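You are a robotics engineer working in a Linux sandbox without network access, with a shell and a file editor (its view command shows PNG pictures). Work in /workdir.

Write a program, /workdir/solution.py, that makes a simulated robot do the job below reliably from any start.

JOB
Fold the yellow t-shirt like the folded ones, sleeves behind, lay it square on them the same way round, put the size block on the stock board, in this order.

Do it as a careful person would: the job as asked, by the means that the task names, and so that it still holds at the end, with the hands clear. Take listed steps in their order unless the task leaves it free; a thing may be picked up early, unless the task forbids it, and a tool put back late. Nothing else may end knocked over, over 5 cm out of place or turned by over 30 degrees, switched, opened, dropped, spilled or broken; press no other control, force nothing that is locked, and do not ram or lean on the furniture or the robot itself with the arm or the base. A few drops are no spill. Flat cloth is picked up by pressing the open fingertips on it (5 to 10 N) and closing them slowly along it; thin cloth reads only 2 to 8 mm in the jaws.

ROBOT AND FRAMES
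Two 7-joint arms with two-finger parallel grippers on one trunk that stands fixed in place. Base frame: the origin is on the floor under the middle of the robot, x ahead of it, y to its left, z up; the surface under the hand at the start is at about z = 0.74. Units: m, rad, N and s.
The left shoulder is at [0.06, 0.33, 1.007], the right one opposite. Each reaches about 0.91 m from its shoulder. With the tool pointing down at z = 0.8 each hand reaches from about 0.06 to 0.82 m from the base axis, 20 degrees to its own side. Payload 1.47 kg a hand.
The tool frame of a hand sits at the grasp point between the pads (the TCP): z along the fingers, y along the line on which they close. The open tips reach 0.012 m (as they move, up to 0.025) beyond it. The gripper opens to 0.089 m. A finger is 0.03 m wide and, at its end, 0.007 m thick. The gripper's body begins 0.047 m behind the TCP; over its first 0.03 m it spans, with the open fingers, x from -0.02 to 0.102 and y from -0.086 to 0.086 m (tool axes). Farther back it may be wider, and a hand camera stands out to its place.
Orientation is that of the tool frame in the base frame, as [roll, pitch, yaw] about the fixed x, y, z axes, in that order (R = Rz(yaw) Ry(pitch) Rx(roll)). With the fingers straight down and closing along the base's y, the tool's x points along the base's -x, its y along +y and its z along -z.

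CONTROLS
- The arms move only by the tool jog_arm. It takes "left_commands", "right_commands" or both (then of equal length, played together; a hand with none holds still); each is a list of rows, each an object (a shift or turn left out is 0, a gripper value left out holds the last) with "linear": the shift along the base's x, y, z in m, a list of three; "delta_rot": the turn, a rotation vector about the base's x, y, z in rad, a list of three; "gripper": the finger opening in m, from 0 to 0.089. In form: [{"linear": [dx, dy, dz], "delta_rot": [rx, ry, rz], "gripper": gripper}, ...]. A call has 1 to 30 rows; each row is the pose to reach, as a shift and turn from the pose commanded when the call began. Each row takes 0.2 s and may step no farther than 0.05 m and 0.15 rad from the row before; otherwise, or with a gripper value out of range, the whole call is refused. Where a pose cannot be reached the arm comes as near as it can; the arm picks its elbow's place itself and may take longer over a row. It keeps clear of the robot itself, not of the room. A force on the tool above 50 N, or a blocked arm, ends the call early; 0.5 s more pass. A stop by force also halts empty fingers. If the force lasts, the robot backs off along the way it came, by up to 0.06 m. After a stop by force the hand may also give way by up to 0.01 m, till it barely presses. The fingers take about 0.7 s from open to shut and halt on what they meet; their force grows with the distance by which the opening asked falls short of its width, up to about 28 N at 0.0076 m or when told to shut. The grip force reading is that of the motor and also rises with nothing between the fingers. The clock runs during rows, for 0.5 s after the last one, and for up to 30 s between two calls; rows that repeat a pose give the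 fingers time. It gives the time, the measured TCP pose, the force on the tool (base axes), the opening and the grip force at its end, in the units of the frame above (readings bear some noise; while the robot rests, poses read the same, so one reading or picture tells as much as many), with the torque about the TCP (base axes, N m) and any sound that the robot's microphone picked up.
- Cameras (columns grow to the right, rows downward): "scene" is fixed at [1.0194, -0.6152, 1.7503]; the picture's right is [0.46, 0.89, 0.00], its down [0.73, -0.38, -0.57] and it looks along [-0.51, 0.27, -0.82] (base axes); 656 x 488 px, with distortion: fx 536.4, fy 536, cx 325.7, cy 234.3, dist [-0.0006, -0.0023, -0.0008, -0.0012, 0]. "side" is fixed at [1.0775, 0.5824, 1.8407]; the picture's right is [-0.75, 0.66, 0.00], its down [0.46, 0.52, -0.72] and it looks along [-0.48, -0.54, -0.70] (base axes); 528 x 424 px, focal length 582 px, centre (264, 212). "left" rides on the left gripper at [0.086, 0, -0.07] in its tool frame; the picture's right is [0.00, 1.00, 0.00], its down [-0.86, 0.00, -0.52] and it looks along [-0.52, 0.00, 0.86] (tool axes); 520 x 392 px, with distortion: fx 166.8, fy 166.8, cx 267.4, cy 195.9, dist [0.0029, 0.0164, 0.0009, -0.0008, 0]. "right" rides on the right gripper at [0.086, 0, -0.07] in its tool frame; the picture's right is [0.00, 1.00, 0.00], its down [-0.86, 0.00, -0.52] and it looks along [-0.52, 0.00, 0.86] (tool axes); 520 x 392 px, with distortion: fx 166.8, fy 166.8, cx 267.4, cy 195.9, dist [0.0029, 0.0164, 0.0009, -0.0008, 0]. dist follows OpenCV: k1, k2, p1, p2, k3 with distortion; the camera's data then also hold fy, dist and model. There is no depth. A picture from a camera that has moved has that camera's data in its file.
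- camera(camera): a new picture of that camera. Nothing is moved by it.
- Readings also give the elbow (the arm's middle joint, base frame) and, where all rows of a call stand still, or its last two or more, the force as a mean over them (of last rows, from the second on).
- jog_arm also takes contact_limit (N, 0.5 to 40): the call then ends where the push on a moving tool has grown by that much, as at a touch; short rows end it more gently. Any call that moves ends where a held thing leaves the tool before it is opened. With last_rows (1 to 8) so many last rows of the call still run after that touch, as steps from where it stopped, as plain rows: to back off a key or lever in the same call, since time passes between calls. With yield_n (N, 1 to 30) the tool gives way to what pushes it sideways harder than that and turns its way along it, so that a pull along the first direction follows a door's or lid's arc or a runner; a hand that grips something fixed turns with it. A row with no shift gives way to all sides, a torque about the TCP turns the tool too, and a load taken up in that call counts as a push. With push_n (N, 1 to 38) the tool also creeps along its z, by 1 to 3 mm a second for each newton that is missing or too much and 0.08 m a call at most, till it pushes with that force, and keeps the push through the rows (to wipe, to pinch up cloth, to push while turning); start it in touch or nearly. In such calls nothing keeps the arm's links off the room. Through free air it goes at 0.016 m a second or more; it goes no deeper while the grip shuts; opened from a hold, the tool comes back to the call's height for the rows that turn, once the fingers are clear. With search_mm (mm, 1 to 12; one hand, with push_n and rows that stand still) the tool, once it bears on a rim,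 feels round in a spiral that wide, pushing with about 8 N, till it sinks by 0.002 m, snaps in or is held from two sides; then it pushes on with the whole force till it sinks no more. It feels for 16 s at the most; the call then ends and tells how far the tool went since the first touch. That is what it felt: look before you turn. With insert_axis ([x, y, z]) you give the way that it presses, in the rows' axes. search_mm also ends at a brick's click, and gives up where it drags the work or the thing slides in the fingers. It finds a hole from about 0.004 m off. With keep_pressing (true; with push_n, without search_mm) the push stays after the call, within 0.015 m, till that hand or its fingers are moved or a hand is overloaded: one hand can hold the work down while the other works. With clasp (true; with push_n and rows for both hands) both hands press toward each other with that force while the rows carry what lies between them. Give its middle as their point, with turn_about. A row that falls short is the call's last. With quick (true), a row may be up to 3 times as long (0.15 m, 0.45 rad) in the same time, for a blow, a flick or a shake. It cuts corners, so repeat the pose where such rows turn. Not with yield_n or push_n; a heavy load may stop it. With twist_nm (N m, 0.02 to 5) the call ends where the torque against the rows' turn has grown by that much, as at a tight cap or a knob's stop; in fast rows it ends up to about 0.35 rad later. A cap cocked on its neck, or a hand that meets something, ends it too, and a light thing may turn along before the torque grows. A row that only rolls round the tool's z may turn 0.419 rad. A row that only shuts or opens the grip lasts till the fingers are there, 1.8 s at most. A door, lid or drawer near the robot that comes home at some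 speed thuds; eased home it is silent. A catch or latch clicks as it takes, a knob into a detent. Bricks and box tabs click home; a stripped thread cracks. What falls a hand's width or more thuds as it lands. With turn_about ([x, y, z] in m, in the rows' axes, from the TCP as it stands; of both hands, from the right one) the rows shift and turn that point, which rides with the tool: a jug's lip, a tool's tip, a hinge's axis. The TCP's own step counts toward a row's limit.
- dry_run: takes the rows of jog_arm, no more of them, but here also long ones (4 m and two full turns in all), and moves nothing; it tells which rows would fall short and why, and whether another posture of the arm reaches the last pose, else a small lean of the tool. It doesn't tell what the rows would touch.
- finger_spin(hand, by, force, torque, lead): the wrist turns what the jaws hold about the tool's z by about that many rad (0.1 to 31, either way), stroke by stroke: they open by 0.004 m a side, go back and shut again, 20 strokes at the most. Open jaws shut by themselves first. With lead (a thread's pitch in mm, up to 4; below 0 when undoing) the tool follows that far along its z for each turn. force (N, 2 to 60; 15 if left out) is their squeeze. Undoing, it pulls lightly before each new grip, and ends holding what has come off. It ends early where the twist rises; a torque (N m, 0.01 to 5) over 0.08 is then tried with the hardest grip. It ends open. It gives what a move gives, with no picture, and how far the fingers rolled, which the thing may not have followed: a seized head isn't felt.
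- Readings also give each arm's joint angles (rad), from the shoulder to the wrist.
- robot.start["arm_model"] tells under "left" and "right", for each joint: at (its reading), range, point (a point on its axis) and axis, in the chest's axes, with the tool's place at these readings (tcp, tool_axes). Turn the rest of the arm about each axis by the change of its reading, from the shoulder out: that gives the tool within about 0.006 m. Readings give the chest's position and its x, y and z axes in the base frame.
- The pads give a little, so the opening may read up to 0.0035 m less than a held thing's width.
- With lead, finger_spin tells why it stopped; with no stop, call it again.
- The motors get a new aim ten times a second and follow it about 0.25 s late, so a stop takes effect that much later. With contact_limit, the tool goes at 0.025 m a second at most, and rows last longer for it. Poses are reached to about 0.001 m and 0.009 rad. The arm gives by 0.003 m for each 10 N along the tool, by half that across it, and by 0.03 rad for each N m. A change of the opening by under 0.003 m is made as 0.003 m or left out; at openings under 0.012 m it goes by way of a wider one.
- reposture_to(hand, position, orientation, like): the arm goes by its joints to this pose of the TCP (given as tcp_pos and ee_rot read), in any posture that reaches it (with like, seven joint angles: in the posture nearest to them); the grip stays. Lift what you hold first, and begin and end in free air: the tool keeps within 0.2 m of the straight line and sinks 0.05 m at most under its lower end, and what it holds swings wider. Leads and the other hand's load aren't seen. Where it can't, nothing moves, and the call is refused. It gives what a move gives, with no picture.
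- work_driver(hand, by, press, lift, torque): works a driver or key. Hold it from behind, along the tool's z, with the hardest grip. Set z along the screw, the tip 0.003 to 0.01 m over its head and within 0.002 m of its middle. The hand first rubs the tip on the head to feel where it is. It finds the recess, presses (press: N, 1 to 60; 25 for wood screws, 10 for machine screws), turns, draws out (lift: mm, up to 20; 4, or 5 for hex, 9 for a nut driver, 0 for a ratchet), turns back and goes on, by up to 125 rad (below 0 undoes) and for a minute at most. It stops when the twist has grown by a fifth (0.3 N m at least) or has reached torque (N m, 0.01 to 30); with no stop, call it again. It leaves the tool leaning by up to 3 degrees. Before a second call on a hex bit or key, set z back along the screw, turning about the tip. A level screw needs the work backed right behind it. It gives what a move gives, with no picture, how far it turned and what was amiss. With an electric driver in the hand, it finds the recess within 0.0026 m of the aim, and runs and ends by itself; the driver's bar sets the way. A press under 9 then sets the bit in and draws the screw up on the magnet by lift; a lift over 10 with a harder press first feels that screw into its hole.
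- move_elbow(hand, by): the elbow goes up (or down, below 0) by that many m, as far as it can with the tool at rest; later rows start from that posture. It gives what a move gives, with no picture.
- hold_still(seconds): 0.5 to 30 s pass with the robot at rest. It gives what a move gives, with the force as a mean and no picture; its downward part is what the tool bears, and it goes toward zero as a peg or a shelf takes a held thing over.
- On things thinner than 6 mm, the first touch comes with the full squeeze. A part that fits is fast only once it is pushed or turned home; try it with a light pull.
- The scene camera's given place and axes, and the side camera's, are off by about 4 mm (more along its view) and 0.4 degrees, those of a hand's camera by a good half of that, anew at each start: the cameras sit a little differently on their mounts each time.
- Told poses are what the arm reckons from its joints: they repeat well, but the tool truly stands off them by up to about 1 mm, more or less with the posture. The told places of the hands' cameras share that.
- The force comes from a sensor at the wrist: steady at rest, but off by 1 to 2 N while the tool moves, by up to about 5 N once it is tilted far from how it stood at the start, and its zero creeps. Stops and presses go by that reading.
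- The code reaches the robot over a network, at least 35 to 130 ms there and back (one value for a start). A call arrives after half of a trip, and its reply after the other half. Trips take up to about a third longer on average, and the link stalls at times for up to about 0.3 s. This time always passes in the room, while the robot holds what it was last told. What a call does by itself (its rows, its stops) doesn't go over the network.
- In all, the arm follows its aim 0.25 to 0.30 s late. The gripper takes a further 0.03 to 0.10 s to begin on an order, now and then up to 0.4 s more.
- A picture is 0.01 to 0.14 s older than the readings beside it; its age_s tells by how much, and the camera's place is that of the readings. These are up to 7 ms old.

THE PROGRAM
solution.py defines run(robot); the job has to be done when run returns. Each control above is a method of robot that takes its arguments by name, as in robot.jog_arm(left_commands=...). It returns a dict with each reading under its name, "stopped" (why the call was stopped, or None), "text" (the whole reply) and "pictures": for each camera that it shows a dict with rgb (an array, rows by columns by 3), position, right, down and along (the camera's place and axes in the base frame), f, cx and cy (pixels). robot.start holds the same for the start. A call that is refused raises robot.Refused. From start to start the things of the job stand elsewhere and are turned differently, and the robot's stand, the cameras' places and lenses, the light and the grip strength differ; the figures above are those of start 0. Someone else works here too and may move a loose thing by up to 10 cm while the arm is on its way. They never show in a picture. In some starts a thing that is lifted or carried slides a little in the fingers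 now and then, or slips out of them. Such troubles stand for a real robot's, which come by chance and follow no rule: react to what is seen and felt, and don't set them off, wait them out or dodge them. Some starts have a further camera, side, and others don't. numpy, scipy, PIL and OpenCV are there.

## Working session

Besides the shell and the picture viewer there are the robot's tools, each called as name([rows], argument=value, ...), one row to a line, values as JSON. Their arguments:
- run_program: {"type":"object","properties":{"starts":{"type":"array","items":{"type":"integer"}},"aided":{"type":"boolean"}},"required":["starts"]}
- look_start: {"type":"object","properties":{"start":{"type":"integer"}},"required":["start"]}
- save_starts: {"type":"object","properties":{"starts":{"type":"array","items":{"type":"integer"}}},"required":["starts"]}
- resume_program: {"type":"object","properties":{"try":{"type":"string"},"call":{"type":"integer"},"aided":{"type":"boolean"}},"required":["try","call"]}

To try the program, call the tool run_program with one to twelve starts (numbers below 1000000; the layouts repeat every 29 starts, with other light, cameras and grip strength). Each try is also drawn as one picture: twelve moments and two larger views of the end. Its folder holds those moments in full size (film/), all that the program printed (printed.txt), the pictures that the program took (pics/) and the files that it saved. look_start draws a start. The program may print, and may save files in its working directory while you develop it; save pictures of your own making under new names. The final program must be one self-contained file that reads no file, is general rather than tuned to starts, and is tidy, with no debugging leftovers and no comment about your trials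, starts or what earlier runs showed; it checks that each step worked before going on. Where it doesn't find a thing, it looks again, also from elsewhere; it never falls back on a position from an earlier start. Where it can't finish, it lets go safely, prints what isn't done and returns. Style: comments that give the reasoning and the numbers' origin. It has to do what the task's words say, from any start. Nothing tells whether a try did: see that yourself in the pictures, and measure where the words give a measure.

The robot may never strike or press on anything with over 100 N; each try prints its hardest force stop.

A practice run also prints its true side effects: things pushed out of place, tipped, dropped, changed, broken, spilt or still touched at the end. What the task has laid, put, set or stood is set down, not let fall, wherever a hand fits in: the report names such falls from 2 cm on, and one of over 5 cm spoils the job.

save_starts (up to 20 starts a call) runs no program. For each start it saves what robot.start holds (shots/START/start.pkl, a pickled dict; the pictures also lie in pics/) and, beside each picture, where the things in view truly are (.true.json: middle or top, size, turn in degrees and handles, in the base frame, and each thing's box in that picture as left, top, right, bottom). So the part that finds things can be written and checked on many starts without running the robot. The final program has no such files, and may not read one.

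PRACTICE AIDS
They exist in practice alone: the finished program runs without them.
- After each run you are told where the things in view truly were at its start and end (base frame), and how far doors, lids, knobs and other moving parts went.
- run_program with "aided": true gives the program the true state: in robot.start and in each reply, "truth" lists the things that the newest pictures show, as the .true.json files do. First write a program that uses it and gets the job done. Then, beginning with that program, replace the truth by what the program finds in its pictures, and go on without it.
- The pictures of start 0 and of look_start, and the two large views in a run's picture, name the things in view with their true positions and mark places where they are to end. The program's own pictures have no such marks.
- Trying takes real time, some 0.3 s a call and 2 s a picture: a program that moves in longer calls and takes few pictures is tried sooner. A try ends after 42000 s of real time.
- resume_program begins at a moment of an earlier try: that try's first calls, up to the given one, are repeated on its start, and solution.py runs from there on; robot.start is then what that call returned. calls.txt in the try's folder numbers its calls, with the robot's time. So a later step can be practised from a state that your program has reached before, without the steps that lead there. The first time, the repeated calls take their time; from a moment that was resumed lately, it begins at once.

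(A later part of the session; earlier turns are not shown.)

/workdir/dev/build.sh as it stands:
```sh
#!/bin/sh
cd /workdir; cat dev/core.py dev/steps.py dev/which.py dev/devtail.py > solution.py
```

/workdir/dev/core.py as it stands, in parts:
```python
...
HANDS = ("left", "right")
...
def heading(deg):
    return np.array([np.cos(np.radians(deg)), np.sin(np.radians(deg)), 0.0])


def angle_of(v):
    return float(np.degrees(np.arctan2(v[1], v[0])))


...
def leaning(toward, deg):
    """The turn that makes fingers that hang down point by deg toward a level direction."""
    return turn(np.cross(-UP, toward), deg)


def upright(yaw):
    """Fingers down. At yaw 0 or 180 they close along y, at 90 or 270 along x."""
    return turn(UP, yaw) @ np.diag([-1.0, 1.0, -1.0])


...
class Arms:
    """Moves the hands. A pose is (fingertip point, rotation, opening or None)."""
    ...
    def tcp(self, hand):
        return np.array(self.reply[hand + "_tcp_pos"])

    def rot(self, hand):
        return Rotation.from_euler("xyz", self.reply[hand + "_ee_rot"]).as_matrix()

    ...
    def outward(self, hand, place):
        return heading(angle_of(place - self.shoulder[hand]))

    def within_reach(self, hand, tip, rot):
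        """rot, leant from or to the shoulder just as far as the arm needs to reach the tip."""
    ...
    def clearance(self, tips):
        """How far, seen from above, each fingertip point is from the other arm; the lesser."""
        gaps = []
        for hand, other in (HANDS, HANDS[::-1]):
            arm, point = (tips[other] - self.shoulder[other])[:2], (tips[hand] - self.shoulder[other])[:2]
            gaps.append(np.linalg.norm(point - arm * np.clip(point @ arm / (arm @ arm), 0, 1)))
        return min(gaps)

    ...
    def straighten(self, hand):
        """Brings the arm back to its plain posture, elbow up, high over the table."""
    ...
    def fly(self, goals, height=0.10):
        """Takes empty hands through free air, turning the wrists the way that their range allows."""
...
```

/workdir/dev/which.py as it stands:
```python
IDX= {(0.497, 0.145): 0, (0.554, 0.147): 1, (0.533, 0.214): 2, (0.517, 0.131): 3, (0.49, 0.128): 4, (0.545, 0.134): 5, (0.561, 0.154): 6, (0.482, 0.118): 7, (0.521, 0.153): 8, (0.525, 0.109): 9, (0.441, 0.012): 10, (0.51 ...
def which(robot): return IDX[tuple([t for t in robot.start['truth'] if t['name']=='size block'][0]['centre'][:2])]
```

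View /workdir/dev/m2.png

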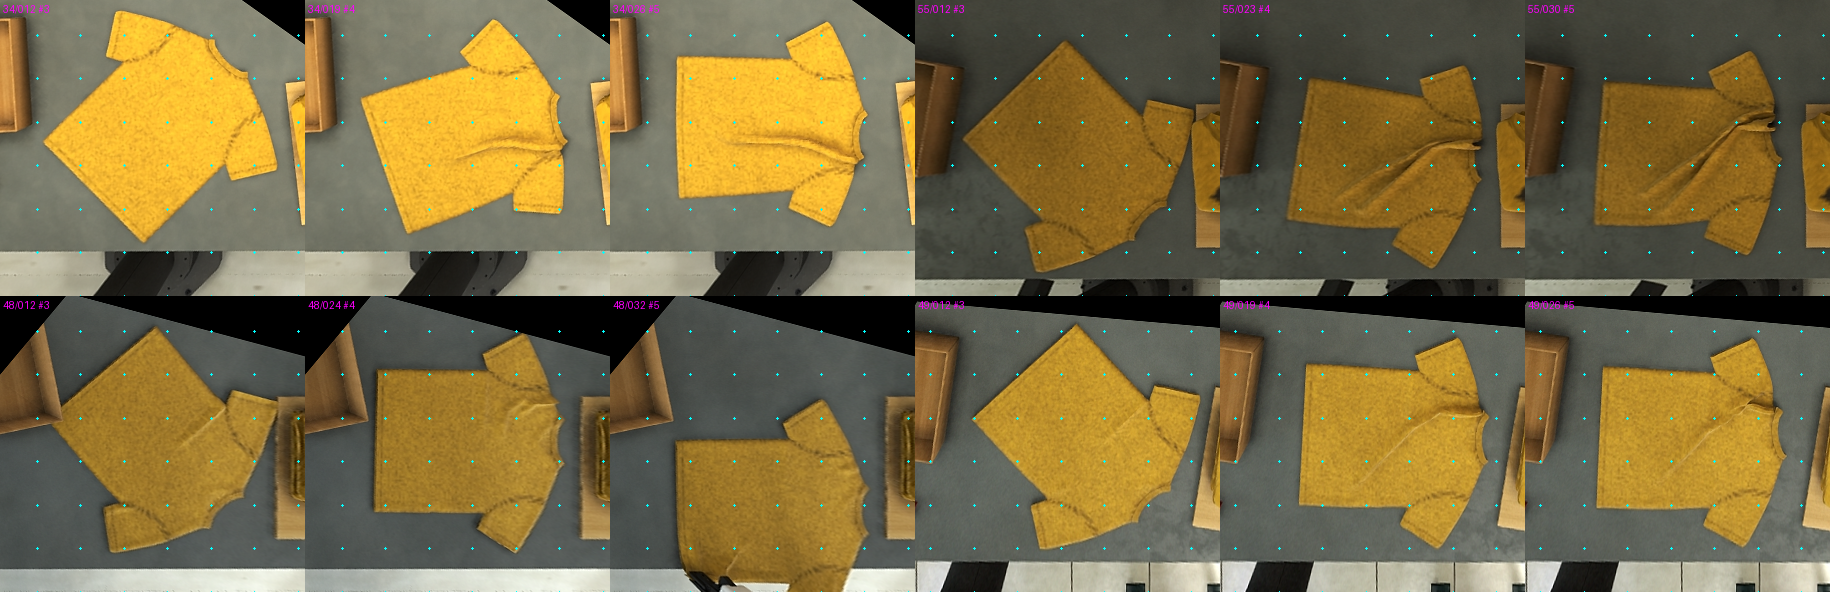

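```bash
cd /workdir; cat > dev/e4.py <<'E'
def LOG(*a): pass
def JOINTS(a): pass
def run(robot):
    A = Arms(robot); f = open("log.txt", "w")
    A.straighten("right")
    A.fly({"left": (np.array([0.5, -0.15, 0.82]), upright(130), 0.05), "right": (np.array([0.6, -0.55, 0.82]), upright(160), 0.05)})
    first = True
    for c in ((0.575, -0.392), (0.63, -0.33)):
      for lb, rb in ((130, -70), (140, -60), (150, -50), (160, -40), (170, -30)):
        for lean in (0, 10, 20):
          for spin in (-22, 22):
            C = np.array([*c, 0.745]); tips = {"left": C + 0.155 * heading(lb), "right": C + 0.155 * heading(rb)}; cmd = {}
            for h in HANDS:
                o = A.outward(h, tips[h]); rot = A.within_reach(h, tips[h], leaning(o, lean if h == "left" else 0) @ upright(180 + angle_of(o) + spin))
                if h == "left": real = np.degrees(np.arccos(-rot[2, 2]))
                d = tips[h] - rot[:, 2] * 0.0225 - A.tcp(h); w = Rotation.from_matrix(rot @ A.rot(h).T).as_rotvec()
                cmd[h + "_commands"] = [{"linear": (d * s).tolist(), "delta_rot": (w * s).tolist()} for s in (0.25, 0.5, 0.75, 1)]
            r = robot.dry_run(**cmd)
            if first: f.write(repr({k: v for k, v in r.items() if k != "pictures"})[:900] + "\n"); first = False
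            f.write("%s %d %d lean %d spin %d clr %.3f : %s\n" % (c, lb, rb, real, spin, A.clearance(tips), r["text"].replace("\n", " ")[:150])); f.flush()
E
cat dev/core.py dev/e4.py > solution.py
```

```text
(no output)
```

run_program(starts=[10], aided=true)

```text
start 10: the program ran to its end; ended at 13 s after 63 calls; force stops 0; side effects: none; picture: runs/010_start10/film.png
truly, at the start (base frame, m): yellow t-shirt middle [0.582, -0.354, 0.742], its own corners (two of the hem, then the upper outer ends) [[0.382, -0.558, 0.742], [0.325, -0.23, 0.742], [0.652, -0.086, 0.743], [0.738, -0.583, 0.742]], the middle of its top edge [0.781, -0.319, 0.742], 100% lying open; size block middle [0.441, 0.012, 0.751], turned -83.0 degrees; stock board top [0.526, -0.807, 0.745], turned -84.0 degrees; plywood shirt bin middle [0.708, 0.049, 0.765], turned -88.0 degrees; folded yellow t-shirt middle [0.561, -0.801, 0.776], turned -83.0 degrees; folded yellow t-shirt middle [0.571, -0.8, 0.755], turned -84.0 degrees; stock board middle [0.526, -0.807, 0.742], turned -84.0 degrees
truly, at the end (base frame, m): yellow t-shirt middle [0.582, -0.354, 0.742], its own corners (two of the hem, then the upper outer ends) [[0.382, -0.558, 0.742], [0.325, -0.23, 0.742], [0.652, -0.086, 0.743], [0.738, -0.583, 0.742]], the middle of its top edge [0.781, -0.319, 0.742], 100% lying open; size block middle [0.441, 0.012, 0.751], turned -83.0 degrees; stock board top [0.526, -0.807, 0.745], turned -84.0 degrees; folded yellow t-shirt middle [0.561, -0.801, 0.776], turned -83.0 degrees; folded yellow t-shirt middle [0.571, -0.8, 0.755], turned -84.0 degrees; stock board middle [0.526, -0.807, 0.742], turned -84.0 degrees; plywood shirt bin middle [0.708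, 0.049, 0.765], turned -88.0 degrees
```

```bash
cd /workdir; head -1 runs/010_start10/log.txt; tail -n +2 runs/010_start10/log.txt | cut -c8-125 | awk 'NR%2==0 || 1' | sed -E 's/ : .*(every|all) .*/ ok/' | head -64; sh dev/build.sh
```

```text
{'stopped': None, 'text': 'every row is in reach', 'every row is in reach': '', 'truth': [{'name': 'yellow t-shirt', 'centre': [0.582, -0.354, 0.742], 'corners': [[0.652, -0.086, 0.743], [0.325, -0.23, 0.742], [0.382, -0.558, 0.742], [0.738, -0.583, 0.742]], 'top_z': 0.748, 'own_corners': [[0.382, -0.558, 0.742], [0.325, -0.23, 0.742], [0.652, -0.086, 0.743], [0.738, -0.583, 0.742]], 'lies_open': 1.0, 'neck': [0.781, -0.319, 0.742]}, {'name': 'size block', 'centre': [0.441, 0.012, 0.751], 'size': [0.05, 0.03, 0.022], 'yaw': -83.0, 'tilt': 0, 'foot_top_z': [0.74, 0.762]}, {'name': 'stock board', 'top': [0.526, -0.807, 0.745], 'size': [0.2, 0.32], 'yaw': -84.0}, {'name': 'folded yellow t-shirt', 'centre': [0.561, -0.801, 0.776], 'size': [0.189, 0.229, 0.021], 'yaw': -83.0, 'tilt': 0, 'foot_top_z': [0.766, 0.787]}, {'name': 'folded yellow t-shirt', 'centre': [0.571, -0.8, 0.755], 'size': [0
 -0.392) 130 -70 lean 3 spin -22 clr 0.196 ok
 -0.392) 130 -70 lean 3 spin 22 clr 0.196 ok
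 -0.392) 130 -70 lean 9 spin -22 clr 0.196 ok
 -0.392) 130 -70 lean 9 spin 22 clr 0.196 ok
 -0.392) 130 -70 lean 20 spin -22 clr 0.196 ok
 -0.392) 130 -70 lean 20 spin 22 clr 0.196 ok
 -0.392) 140 -60 lean 4 spin -22 clr 0.160 ok
 -0.392) 140 -60 lean 4 spin 22 clr 0.160 ok
 -0.392) 140 -60 lean 9 spin -22 clr 0.160 ok
 -0.392) 140 -60 lean 9 spin 22 clr 0.160 ok
 -0.392) 140 -60 lean 20 spin -22 clr 0.160 ok
 -0.392) 140 -60 lean 20 spin 22 clr 0.160 ok
 -0.392) 150 -50 lean 8 spin -22 clr 0.122 ok
 -0.392) 150 -50 lean 8 spin 22 clr 0.122 ok
 -0.392) 150 -50 lean 9 spin -22 clr 0.122 ok
 -0.392) 150 -50 lean 10 spin 22 clr 0.122 ok
 -0.392) 150 -50 lean 20 spin -22 clr 0.122 ok
 -0.392) 150 -50 lean 20 spin 22 clr 0.122 ok
 -0.392) 160 -40 lean 10 spin -22 clr 0.082 ok
 -0.392) 160 -40 lean 10 spin 22 clr 0.082 ok
 -0.392) 160 -40 lean 10 spin -22 clr 0.082 ok
 -0.392) 160 -40 lean 10 spin 22 clr 0.082 ok
 -0.392) 160 -40 lean 20 spin -22 clr 0.082 ok
 -0.392) 160 -40 lean 20 spin 22 clr 0.082 ok
 -0.392) 170 -30 lean 15 spin -22 clr 0.042 ok
 -0.392) 170 -30 lean 15 spin 22 clr 0.042 ok
 -0.392) 170 -30 lean 16 spin -22 clr 0.042 ok
 -0.392) 170 -30 lean 16 spin 22 clr 0.042 ok
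 -0.392) 170 -30 lean 20 spin -22 clr 0.042 ok
 -0.392) 170 -30 lean 20 spin 22 clr 0.042 ok
-0.33) 130 -70 lean 0 spin -22 clr 0.223 ok
-0.33) 130 -70 lean 0 spin 22 clr 0.223 ok
-0.33) 130 -70 lean 9 spin -22 clr 0.223 ok
-0.33) 130 -70 lean 9 spin 22 clr 0.223 ok
-0.33) 130 -70 lean 20 spin -22 clr 0.223 ok
-0.33) 130 -70 lean 19 spin 22 clr 0.223 ok
-0.33) 140 -60 lean 0 spin -22 clr 0.189 ok
-0.33) 140 -60 lean 1 spin 22 clr 0.189 ok
-0.33) 140 -60 lean 9 spin -22 clr 0.189 ok
-0.33) 140 -60 lean 10 spin 22 clr 0.189 ok
-0.33) 140 -60 lean 20 spin -22 clr 0.189 ok
-0.33) 140 -60 lean 20 spin 22 clr 0.189 ok
-0.33) 150 -50 lean 3 spin -22 clr 0.152 ok
-0.33) 150 -50 lean 3 spin 22 clr 0.152 ok
-0.33) 150 -50 lean 10 spin -22 clr 0.152 ok
-0.33) 150 -50 lean 9 spin 22 clr 0.152 ok
-0.33) 150 -50 lean 20 spin -22 clr 0.152 ok
-0.33) 150 -50 lean 20 spin 22 clr 0.152 ok
-0.33) 160 -40 lean 6 spin -22 clr 0.113 ok
-0.33) 160 -40 lean 6 spin 22 clr 0.113 ok
-0.33) 160 -40 lean 9 spin -22 clr 0.113 ok
-0.33) 160 -40 lean 9 spin 22 clr 0.113 ok
-0.33) 160 -40 lean 20 spin -22 clr 0.113 ok
-0.33) 160 -40 lean 20 spin 22 clr 0.113 ok
-0.33) 170 -30 lean 9 spin -22 clr 0.072 ok
-0.33) 170 -30 lean 9 spin 22 clr 0.072 ok
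-0.33) 170 -30 lean 9 spin -22 clr 0.072 ok
-0.33) 170 -30 lean 9 spin 22 clr 0.072 ok
-0.33) 170 -30 lean 20 spin -22 clr 0.072 ok
-0.33) 170 -30 lean 20 spin 22 clr 0.072 ok
```

```bash
cd /workdir; tail -n +2 runs/010_start10/log.txt | sed 's/.* : //' | sort | uniq -c; grep -h -i "other arm" runs/007_start*/log.txt | cut -c1-230 | head -8; for f in $(grep -l -i "other arm" runs/007_start*/log.txt); do echo $f; grep -n -B1 -m1 -i "other arm" $f | head -1 | cut -c1-200; done
```

```text
     60 every row is in reach
[66 110s] ASTRAY right [0.36,-0.128,0.825] [0.373,-0.166,0.884]  hand out of reach, approached as far as the arm can: row 8 (row 8: the arm would meet the other arm; short by 0.007 m and 0.105 rad)
[68 112s] ASTRAY right [0.36,-0.128,0.77] [0.373,-0.165,0.884] t hand out of reach, approached as far as the arm can: row 1 (row 1: the arm would meet the other arm; short by 0.021 m and 0.14 rad)
runs/007_start10/log.txt
46-[65 107s] BUNDLE
```

```bash
cd /workdir; ls; ls dev; wc -l dev/core.py dev/steps.py dev/devtail.py dev/which.py; cat dev/build.sh; cat dev/core.py
```

```text
dev
pics
runs
shots
solution.py
start0
build.sh
col.py
core.py
core_008.py
core_009.py
crop.py
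devtail.py
e1.py
e2.py
e3.py
e4.py
fake.py
geo.py
hv.py
kin.py
lib0.py
m0.png
m1.png
m2.png
mont.py
onpile.py
ov.py
steps.py
steps_008.py
steps_009.py
sv.py
t1.py
t2.py
tab.py
vis0.py
which.py
  391 dev/core.py
  446 dev/steps.py
   43 dev/devtail.py
    2 dev/which.py
  882 total
#!/bin/sh
cd /workdir; cat dev/core.py dev/steps.py dev/which.py dev/devtail.py > solution.py
from collections import namedtuple

import cv2
import numpy as np
from scipy.spatial import cKDTree
from scipy.spatial.transform import Rotation

HANDS = ("left", "right")
UP = np.array([0.0, 0.0, 1.0])
TABLE = 0.74
PILE = 0.047
BLOCK = 0.022
REACH = (0.17, 0.640)
NEAREST = 0.24


class GiveUp(Exception):
    """A step cannot be finished."""


# ---------------------------------------------------------------- geometry

def unit(v):
    v = np.asarray(v, float)
    return v / np.linalg.norm(v)


def heading(deg):
    return np.array([np.cos(np.radians(deg)), np.sin(np.radians(deg)), 0.0])


def angle_of(v):
    return float(np.degrees(np.arctan2(v[1], v[0])))


def wrap(deg):
    return (deg + 180.0) % 360.0 - 180.0


def turn(axis, deg):
    return Rotation.from_rotvec(np.asarray(axis, float) * np.radians(deg)).as_matrix()


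def leaning(toward, deg):
    """The turn that makes fingers that hang down point by deg toward a level direction."""
    return turn(np.cross(-UP, toward), deg)


def upright(yaw):
    """Fingers down. At yaw 0 or 180 they close along y, at 90 or 270 along x."""
    return turn(UP, yaw) @ np.diag([-1.0, 1.0, -1.0])


def yaw_of(rot):
    """Yaw of the tool once its lean is taken out, within the wrist's range."""
    swing = Rotation.align_vectors([-UP], [rot[:, 2]])[0].as_matrix()
    return (angle_of(-(swing @ rot)[:, 0]) + 20.0) % 360.0 - 20.0


def tip_length(opening):
    """How far the fingertips stand beyond the TCP; the linkage swings them out as it shuts."""
    return np.interp(opening, [0, 0.03, 0.05, 0.07, 0.089], [0.025, 0.0245, 0.0225, 0.018, 0.012])


class Frame:
    """A level frame on the table: u along a thing, v to the left of it, heights from the table."""

    def __init__(self, origin, angle):
        self.origin = np.array([origin[0], origin[1], TABLE])
        self.angle = float(angle)
        self.u, self.v = heading(angle), heading(angle + 90.0)

    def at(self, u, v, height=0.0):
        return self.origin + u * self.u + v * self.v + height * UP

    def local(self, points):
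        d = np.asarray(points)[..., :2] - self.origin[:2]
        return np.stack([d @ self.u[:2], d @ self.v[:2]], -1)

    def toward(self, other, share):
        return Frame(self.origin + share * (other.origin - self.origin),
                     self.angle + share * wrap(other.angle - self.angle))


# ------------------------------------------------------------------ vision

def project(cam, points):
    d = np.asarray(points, float) - cam["position"]
    depth = np.maximum(d @ cam["along"], 1e-3)
    x, y = np.clip(d @ cam["right"] / depth, -3, 3), np.clip(d @ cam["down"] / depth, -3, 3)
    k1, k2, p1, p2, k3 = cam.get("dist", np.zeros(5))
    r2 = x * x + y * y
    gain = 1 + r2 * (k1 + r2 * (k2 + r2 * k3))
    xd = x * gain + 2 * p1 * x * y + p2 * (r2 + 2 * x * x)
    yd = y * gain + p1 * (r2 + 2 * y * y) + 2 * p2 * x * y
    return np.stack([cam["cx"] + cam["f"] * xd, cam["cy"] + cam.get("fy", cam["f"]) * yd], -1)


# points fill a patch, outline runs round it, edge is the part of that which nothing hides.
Patch = namedtuple("Patch", "points outline edge area in_view")


class TopView:
    """A picture laid out on a level plane, as seen from above, and sorted by colour."""

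    def __init__(self, cam, height, centre, half, step=0.0015):
        self.step = step
        axes = [np.arange(c - h, c + h, step) for c, h in zip(centre[:2], np.broadcast_to(half, 2))]
        self.xy = np.stack(np.meshgrid(*axes, indexing="ij"), -1)
        plane = np.dstack([self.xy, np.full(self.xy.shape[:2], TABLE + height)])
        px = project(cam, plane).astype(np.float32)
        rows, cols = cam["rgb"].shape[:2]
        self.seen = ((px >= 1) & (px <= (cols - 2, rows - 2))).all(2)
        smooth = cv2.GaussianBlur(cam["rgb"].astype(np.float32), (0, 0), 0.7) + 1
        rgb = cv2.remap(smooth, px[..., 0], px[..., 1], cv2.INTER_LINEAR, borderMode=cv2.BORDER_REPLICATE)
        self.rgb = rgb
        plain = self.seen & (rgb.min(2) > 0.68 * rgb.max(2)) & (rgb.min(2) > 40)
        grey = np.median(rgb[plain], 0) if plain.sum() > 200 else np.array([100.0, 102.0, 92.0])
        r, g, b = np.moveaxis(rgb / grey, 2, 0)
        yellowish = self.seen & (g > 0.55 * r)
        core = self.tidy(yellowish & (b < 0.44 * g))
        self.table = self.seen & (b > 0.75 * r) & (g > 0.4) & (g < 1.55)
        halfway = np.where(self.grown(self.table, 9), 0.57, 0.5)
        self.cloth = core | (self.grown(core, 5) & yellowish & (b < halfway * g))
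        self.wood = self.tidy(yellowish & (b < 0.7 * r) & (g > 0.5) & ~self.cloth)
        self.red = self.tidy(self.seen & (g < 0.48 * r) & (b < 0.48 * r) & (r > 0.35))

    @staticmethod
    def grown(mask, size):
        return cv2.dilate(mask.astype(np.uint8), np.ones((size, size))) > 0

    @staticmethod
    def tidy(mask):
        return cv2.morphologyEx(mask.astype(np.uint8), cv2.MORPH_OPEN, np.ones((3, 3))) > 0

    def patches(self, mask, least_area, gap=5):
        """Each connected patch of a mask, its holes filled; the largest first."""
        shut = cv2.morphologyEx(mask.astype(np.uint8), cv2.MORPH_CLOSE, np.ones((gap, gap)))
        contours = cv2.findContours(shut, cv2.RETR_EXTERNAL, cv2.CHAIN_APPROX_NONE)[0]
        in_view = cv2.erode(self.seen.astype(np.uint8), np.ones((5, 5)), borderValue=0) > 0
        beside = self.grown(self.table, 9)
        found = []
        for contour in sorted(contours, key=cv2.contourArea, reverse=True):
            area = cv2.contourArea(contour) * self.step ** 2
            if area > least_area:
                inside = cv2.drawContours(np.zeros_like(shut), [contour], 0, 1, -1) > 0
                rim = contour[:, 0, 1], contour[:, 0, 0]
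                found.append(Patch(self.xy[inside], self.xy[rim], self.xy[rim][(in_view & beside)[rim]],
                                   area, in_view[rim].all()))
        return found

    def near_edge(self, before, y):
        """x of the table's edge: the first long line across the robot's front, short of x = before."""
        xs, cols = self.xy[2:-2, 0, 0], abs(self.xy[0, :, 1] - y) < 0.4
        jump = np.median(np.abs(np.log(self.rgb[4:, cols] / self.rgb[:-4, cols])).sum(2), 1)
        lines = xs[(jump > 0.5) & (xs < before + 0.02) & (jump >= np.roll(jump, 1))]
        return lines.max() if len(lines) else before

    def cloth_at(self, place, least_area=0.01):
        """The patch of cloth nearest to a place, or None."""
        return min(self.patches(self.cloth, least_area), default=None,
                   key=lambda p: np.linalg.norm(p.points - place[:2], axis=1).min())


def match(outline, edge, frame, turning=True):
    """Lays an outline (u, v) on edge points seen, starting from frame; gives the frame and the gaps left."""
    tree = cKDTree(outline)
    along = np.roll(outline, -3, 0) - np.roll(outline, 3, 0)
    normals = along[:, ::-1] * (1, -1) / (np.linalg.norm(along, axis=1, keepdims=True) + 1e-9)
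    for scale in np.geomspace(0.05, 0.004, 20):
        points = frame.local(edge)
        gaps, nearest = tree.query(points)
        normal, weight = normals[nearest], 1 / (1 + (gaps / scale) ** 2)
        rows = np.c_[normal, turning * (points[:, 0] * normal[:, 1] - points[:, 1] * normal[:, 0])]
        misses = ((points - outline[nearest]) * normal).sum(1)
        du, dv, spin = np.linalg.lstsq(rows * weight[:, None], misses * weight, rcond=1e-3)[0]
        frame = Frame(frame.at(du, dv), frame.angle + np.degrees(spin))
    return frame, gaps


def farthest(points, direction):
    """The corner of a patch in a direction: the mean of its outermost 1.5 mm."""
    reach = points @ unit(direction[:2])
    return np.r_[points[reach > reach.max() - 0.0015].mean(0), TABLE]


def sides(frame, points, lo, hi):
    """Rows of (u, right edge, left edge) for twelve slices across a patch."""
    u, v = frame.local(points).T
    cuts = np.linspace(lo, hi, 13)
    slices = [((a + b) / 2, v[(u >= a) & (u < b)]) for a, b in zip(cuts, cuts[1:])]
    return np.array([(mid, s.min(), s.max()) for mid, s in slices if len(s)])


def square_up(points, angle, span=(0.1, 0.85)):
    """The frame in the middle of a patch whose two long sides run about along angle."""
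    frame = Frame(points.mean(0), angle)
    for _ in range(3):
        u = frame.local(points)[:, 0]
        edges = sides(frame, points, *(u.min() + np.ptp(u) * np.array(span)))
        slope, offset = np.polyfit(edges[:, 0], edges[:, 1:].mean(1), 1)
        frame = Frame(frame.at((u.min() + u.max()) / 2, offset), frame.angle + np.degrees(np.arctan(slope)))
    return frame, np.ptp(frame.local(points)[:, 0]), edges[:, 2] - edges[:, 1]


def open_shirt(points):
    """The frame of a shirt that lies open, u toward the collar, and its length."""
    centre = points.mean(0)
    sample = points[::7] - centre
    cells = np.zeros((200, 200), bool)
    cells[tuple(((points - centre) / 0.005 + 100).astype(int).clip(0, 199).T)] = True

    def mirrored(angle):
        across = heading(angle + 90)[:2]
        image = sample - 2 * np.outer(sample @ across, across)
        return cells[tuple((image / 0.005 + 100).astype(int).clip(0, 199).T)].mean()

    angle = max(np.arange(0.0, 180.0, 2.0), key=mirrored)
    u, v = Frame(centre, angle).local(points).T
    if u[abs(v) > 0.85 * abs(v).max()].mean() < 0:
        angle += 180
    return square_up(points, angle, (0.05, 0.48))[:2]


# ------------------------------------------------------------------ motion

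class Arms:
    """Moves the hands. A pose is (fingertip point, rotation, opening or None)."""

    def __init__(self, robot):
        self.robot, self.reply = robot, robot.start
        chest = np.array(robot.start["chest position"])
        self.shoulder = {h: chest + robot.start["arm_model"][h]["point"][0] for h in HANDS}
        self.mirror = {h: np.sign(robot.start["arm_model"][h]["axis"][0][2]) for h in HANDS}
        self.opening = {h: self.width(h) for h in HANDS}

    def tcp(self, hand):
        return np.array(self.reply[hand + "_tcp_pos"])

    def rot(self, hand):
        return Rotation.from_euler("xyz", self.reply[hand + "_ee_rot"]).as_matrix()

    def width(self, hand):
        return self.reply[hand + "_width"]

    def tip(self, hand):
        return self.tcp(hand) + self.rot(hand)[:, 2] * tip_length(self.opening[hand])

    def picture(self, camera):
        return self.robot.camera(camera=camera)["pictures"][camera]

    def wrist(self, hand, tip, rot):
        """The wrist as seen from the shoulder: along the fingers, and across them."""
        d = tip - 0.272 * rot[:, 2] - self.shoulder[hand]
        along = d @ rot[:, 2]
        return along, np.linalg.norm(d - along * rot[:, 2]) - 0.076

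    def stretch(self, hand, tip, rot):
        return np.hypot(*self.wrist(hand, tip, rot))

    def wrist_bent(self, hand, tip, rot):
        """rot, leant to the shoulder so far that forearm and fingers are not in line."""
        for deg in range(45):
            leant = leaning(-self.outward(hand, tip), deg) @ rot
            along, across = self.wrist(hand, tip, leant)
            span = np.hypot(along, across)
            forearm = np.arccos(np.clip((0.351 ** 2 + span ** 2 - 0.298 ** 2) / (2 * 0.351 * span), -1, 1))
            if np.degrees(np.arctan2(across, along) - forearm) - 12.7 > 14:
                break
        return leant

    def reaches(self, hand, tip, rot):
        return REACH[0] <= self.stretch(hand, tip, rot) <= REACH[1]

    def outward(self, hand, place):
        return heading(angle_of(place - self.shoulder[hand]))

    def within_reach(self, hand, tip, rot):
        """rot, leant from or to the shoulder just as far as the arm needs to reach the tip."""
        toward = self.outward(hand, tip) * np.sign(self.stretch(hand, tip, rot) - REACH[0])
        for deg in range(75):
            leant = leaning(toward, deg) @ rot
            if self.reaches(hand, tip, leant):
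                break
        return leant

    def level_tips(self, hand, tip, yaw):
        """Fingers down, leant for reach about the closing line rather than along it."""
        for cost in range(0, 80, 2):
            for along in range(0, cost // 4 + 1, 2):
                for sx, sy in ((1, 1), (1, -1), (-1, 1), (-1, -1)):
                    rot = upright(yaw) @ turn((0, 1, 0), sy * min(cost - 4 * along, 36)) @ turn((1, 0, 0), sx * along)
                    if self.reaches(hand, tip, rot):
                        return rot
        return self.within_reach(hand, tip, upright(yaw))

    def clearance(self, tips):
        """How far, seen from above, each fingertip point is from the other arm; the lesser."""
        gaps = []
        for hand, other in (HANDS, HANDS[::-1]):
            arm, point = (tips[other] - self.shoulder[other])[:2], (tips[hand] - self.shoulder[other])[:2]
            gaps.append(np.linalg.norm(point - arm * np.clip(point @ arm / (arm @ arm), 0, 1)))
        return min(gaps)

    def play(self, paths, **options):
        """Runs one pose a row. Gives False if the call was stopped early."""
        for first in range(0, len(next(iter(paths.values()))), 30):
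            commands = {}
            ends = {}  #DEV
            for hand, path in paths.items():
                place, rot0 = self.tcp(hand), self.rot(hand)
                rows = commands[hand + "_commands"] = []
                for tip, rot, opening in path[first:first + 30]:
                    if opening is not None:
                        self.opening[hand] = opening
                    tcp = tip - rot[:, 2] * tip_length(self.opening[hand])
                    rows.append({"linear": (tcp - place).tolist(),
                                 "delta_rot": Rotation.from_matrix(rot @ rot0.T).as_rotvec().tolist(),
                                 "gripper": float(np.clip(self.opening[hand], 0.0, 0.089))})
                ends[hand] = tcp  #DEV
            self.reply = self.robot.jog_arm(**commands, **options)
            JOINTS(self)  #DEV
            for hand, end in ends.items():  #DEV
                if np.linalg.norm(self.tcp(hand) - end) > 0.011 and not self.reply["stopped"]: LOG("ASTRAY", hand, end, self.tcp(hand), [l[:200] for l in self.reply["text"].split("\n") if "reach" in l or "short" in l].__repr__())  #DEV
            if self.reply["stopped"]:
                LOG("STOP", self.reply["stopped"])  #DEV
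                return False
        return True

    def move(self, ways, step=0.045, swing=0.14, **options):
        """Goes through each hand's waypoints together, in rows of at most step (m) and swing (rad)."""
        paths = {h: [] for h in ways}
        last = {h: (self.tip(h), self.rot(h), self.opening[h]) for h in ways}
        for poses in zip(*ways.values()):
            legs, count = {}, 1
            for hand, (tip, rot, opening) in zip(ways, poses):
                tip0, rot0, opening0 = last[hand]
                rot = self.within_reach(hand, tip, rot0 if rot is None else rot)
                opening = opening0 if opening is None else opening
                spin = Rotation.from_matrix(rot @ rot0.T).as_rotvec()
                travel = np.linalg.norm(tip - tip0) + 0.025 * np.linalg.norm(spin) + abs(tip_length(opening) - tip_length(opening0))
                count = max(count, int(np.ceil(travel / step)), int(np.ceil(np.linalg.norm(spin) / swing)))
                legs[hand] = (tip0, tip - tip0, rot0, spin, opening0, opening - opening0)
                last[hand] = (np.asarray(tip, float), rot, opening)
            for hand, (tip0, shift, rot0, spin, opening0, wider) in legs.items():
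                paths[hand] += [(tip0 + s * shift, Rotation.from_rotvec(s * spin).as_matrix() @ rot0, opening0 + s * wider)
                                for s in np.arange(1, count + 1) / count]
        return self.play(paths, **options)

    def crooked(self, hand):
        """Whether the elbow has swung far out of the arm's plane or the wrist has turned over."""
        joints = self.reply[hand + "_joint angles"]
        bearing = self.mirror[hand] * np.radians(angle_of(self.outward(hand, self.tcp(hand))))
        return abs(joints[0] - bearing) > 1.5 or abs(joints[4]) > 1.3 or joints[5] < 0.1

    def straighten(self, hand):
        """Brings the arm back to its plain posture, elbow up, high over the table."""
        tip = self.tip(hand)
        self.move({hand: [(np.r_[tip[:2], max(tip[2], TABLE + 0.16)], None, None)]})
        outward, side = self.outward(hand, tip), self.mirror[hand]
        yaw = angle_of(outward) + np.clip((yaw_of(self.rot(hand)) - angle_of(outward)) % 360, 30, 330)
        place = np.r_[(self.shoulder[hand] + 0.42 * outward)[:2], TABLE + 0.22]
        like = [side * np.radians(angle_of(outward)), 0, 0, 1.9, 0, 1.2, side * np.radians(angle_of(outward) + 180 - yaw)]
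        try:
            self.reply = self.robot.reposture_to(hand=hand, position=place.tolist(), like=[float(q) for q in like],
                                                 orientation=Rotation.from_matrix(upright(yaw)).as_euler("xyz").tolist())
            LOG("REPOSTURE", hand, like, self.reply[hand + "_joint angles"], self.reply["stopped"])  #DEV
        except self.robot.Refused as refusal:
            LOG("REPOSTURE refused", hand, str(refusal)[:300])  #DEV
            pass

    def fly(self, goals, height=0.10):
        """Takes empty hands through free air, turning the wrists the way that their range allows."""
        for attempt in range(3):
            for hand in filter(self.crooked, goals):
                self.straighten(hand)
            ways = {}
            for hand, (tip, rot, opening) in goals.items():
                tip0, rot0 = self.tip(hand), self.rot(hand)
                level = max(TABLE + height, min(tip0[2], tip[2]))
                start, end = np.r_[tip0[:2], max(tip0[2], level)], np.r_[tip[:2], max(tip[2], level)]
                yaw0, yaw1 = yaw_of(rot0), yaw_of(rot)
                ways[hand] = [(start, rot0, None)]
                ways[hand] += [(start + s * (end - start), upright(yaw0 + s * (yaw1 - yaw0)), None) for s in (1 / 3, 2 / 3)]
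                ways[hand] += [(end, rot, opening), (tip, rot, opening)]
            self.move(ways, step=0.08, swing=0.36, quick=True)
            if any(np.linalg.norm(self.tip(h) - goal[0]) > 0.015 for h, goal in goals.items()):
                self.move({h: [(self.tip(h) + (0, side * 0.07, 0.02), None, None)] for h, side in zip(HANDS, (1, -1))})
            elif attempt or not any(map(self.crooked, goals)):
                return
        raise GiveUp("a hand does not get to its place")
```

```bash
cd /workdir; cat dev/devtail.py dev/which.py
```

```text
import time, traceback
V = {}
_T0 = time.time()
_J = {}
def _fmt(x):
    if isinstance(x, Frame): return "F(%.3f,%.3f,%.1f)" % (*x.origin[:2], x.angle)
    if isinstance(x, dict): return str({k: _fmt(v) for k, v in x.items()})
    if isinstance(x, (np.ndarray, tuple, list)) and len(x) and not isinstance(x[0], str): return str(np.round(np.array(x, float), 3).tolist()).replace(" ", "")
    if isinstance(x, (float, np.floating)): return "%.3f" % x
    return str(x)
def LOG(*a):
    with open("log.txt", "a") as f: f.write("[%d %.0fs] " % (_J["r"].n, _J["r"].clock) + " ".join(_fmt(x) for x in a) + "\n")
def STATE(tag):
    A = _J["job"].arms
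    LOG(tag, *["%s %s F%s w%.4f" % (h[0], _fmt(A.tip(h)), np.round(A.reply[h + "_wrist_force"]).astype(int).tolist(), A.width(h)) for h in HANDS])
def SNAP(*cams):
    for c in cams:
        if c in _J["r"].start["pictures"]: _J["job"].arms.picture(c)
class Counted:
    def __init__(s, r): s.r, s.n, s.clock, s.start, s.Refused = r, 0, 0, r.start, r.Refused
    def __getattr__(s, k):
        def call(**kw):
            out = getattr(s.r, k)(**kw); s.n += 1; s.clock = out.get("clock", s.clock); return out
        return call

def JOINTS(A):
    with open("joints.txt", "a") as f: f.write("%d " % _J["r"].n + " ".join("%s %s y%d %s" % (h[0], _fmt(A.tip(h)), yaw_of(A.rot(h)), np.round(A.reply[h + "_joint angles"], 1).tolist()) for h in HANDS) + "\n")

ORDER = [13, 3, 7, 19, 11, 18, 26, 10, 2, 5, 20, 21]
def run(robot):
    import os
    i = which(robot); k = ORDER.index(i) if i in ORDER else 0
    V.update(side_wipe=(0.0, 0.02)[k // 6], sh_in=(0.034, 0.042)[k // 2 % 2], sh_thick=(0.005, 0.007)[k % 2],
             cross=(0.03, 0.06)[k % 2], hang=(0.05, 0.06, 0.08, 0.09)[k % 4], carry_in=(0.034, 0.042)[k // 4 % 2])
    _J["r"] = robot = Counted(robot); _J["job"] = job = Job(robot); LOG(i, os.getcwd(), " ".join("%s=%g" % x for x in V.items()))
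    try:
        job.lay_on_pile(job.make_bundle(job.fold_sides(job.survey())))
        job.put_block(); job.stand_aside("right"); SNAP("side")
    except Exception:
        LOG(traceback.format_exc())
    LOG("end real", time.time() - _T0)
IDX= {(0.497, 0.145): 0, (0.554, 0.147): 1, (0.533, 0.214): 2, (0.517, 0.131): 3, (0.49, 0.128): 4, (0.545, 0.134): 5, (0.561, 0.154): 6, (0.482, 0.118): 7, (0.521, 0.153): 8, (0.525, 0.109): 9, (0.441, 0.012): 10, (0.513, 0.14): 11, (0.526, 0.132): 12, (0.512, 0.136): 13, (0.489, 0.122): 14, (0.433, 0.05): 15, (0.522, 0.151): 16, (0.503, 0.111): 17, (0.479, 0.115): 18, (0.49, 0.164): 19, (0.479, 0.069): 20, (0.565, 0.21): 21, (0.513, 0.104): 22, (0.487, 0.132): 23, (0.503, 0.124): 24, (0.528, 0.252): 25, (0.509, 0.042): 26, (0.544, 0.118): 27, (0.479, 0.158): 28}
def which(robot): return IDX[tuple([t for t in robot.start['truth'] if t['name']=='size block'][0]['centre'][:2])]
```

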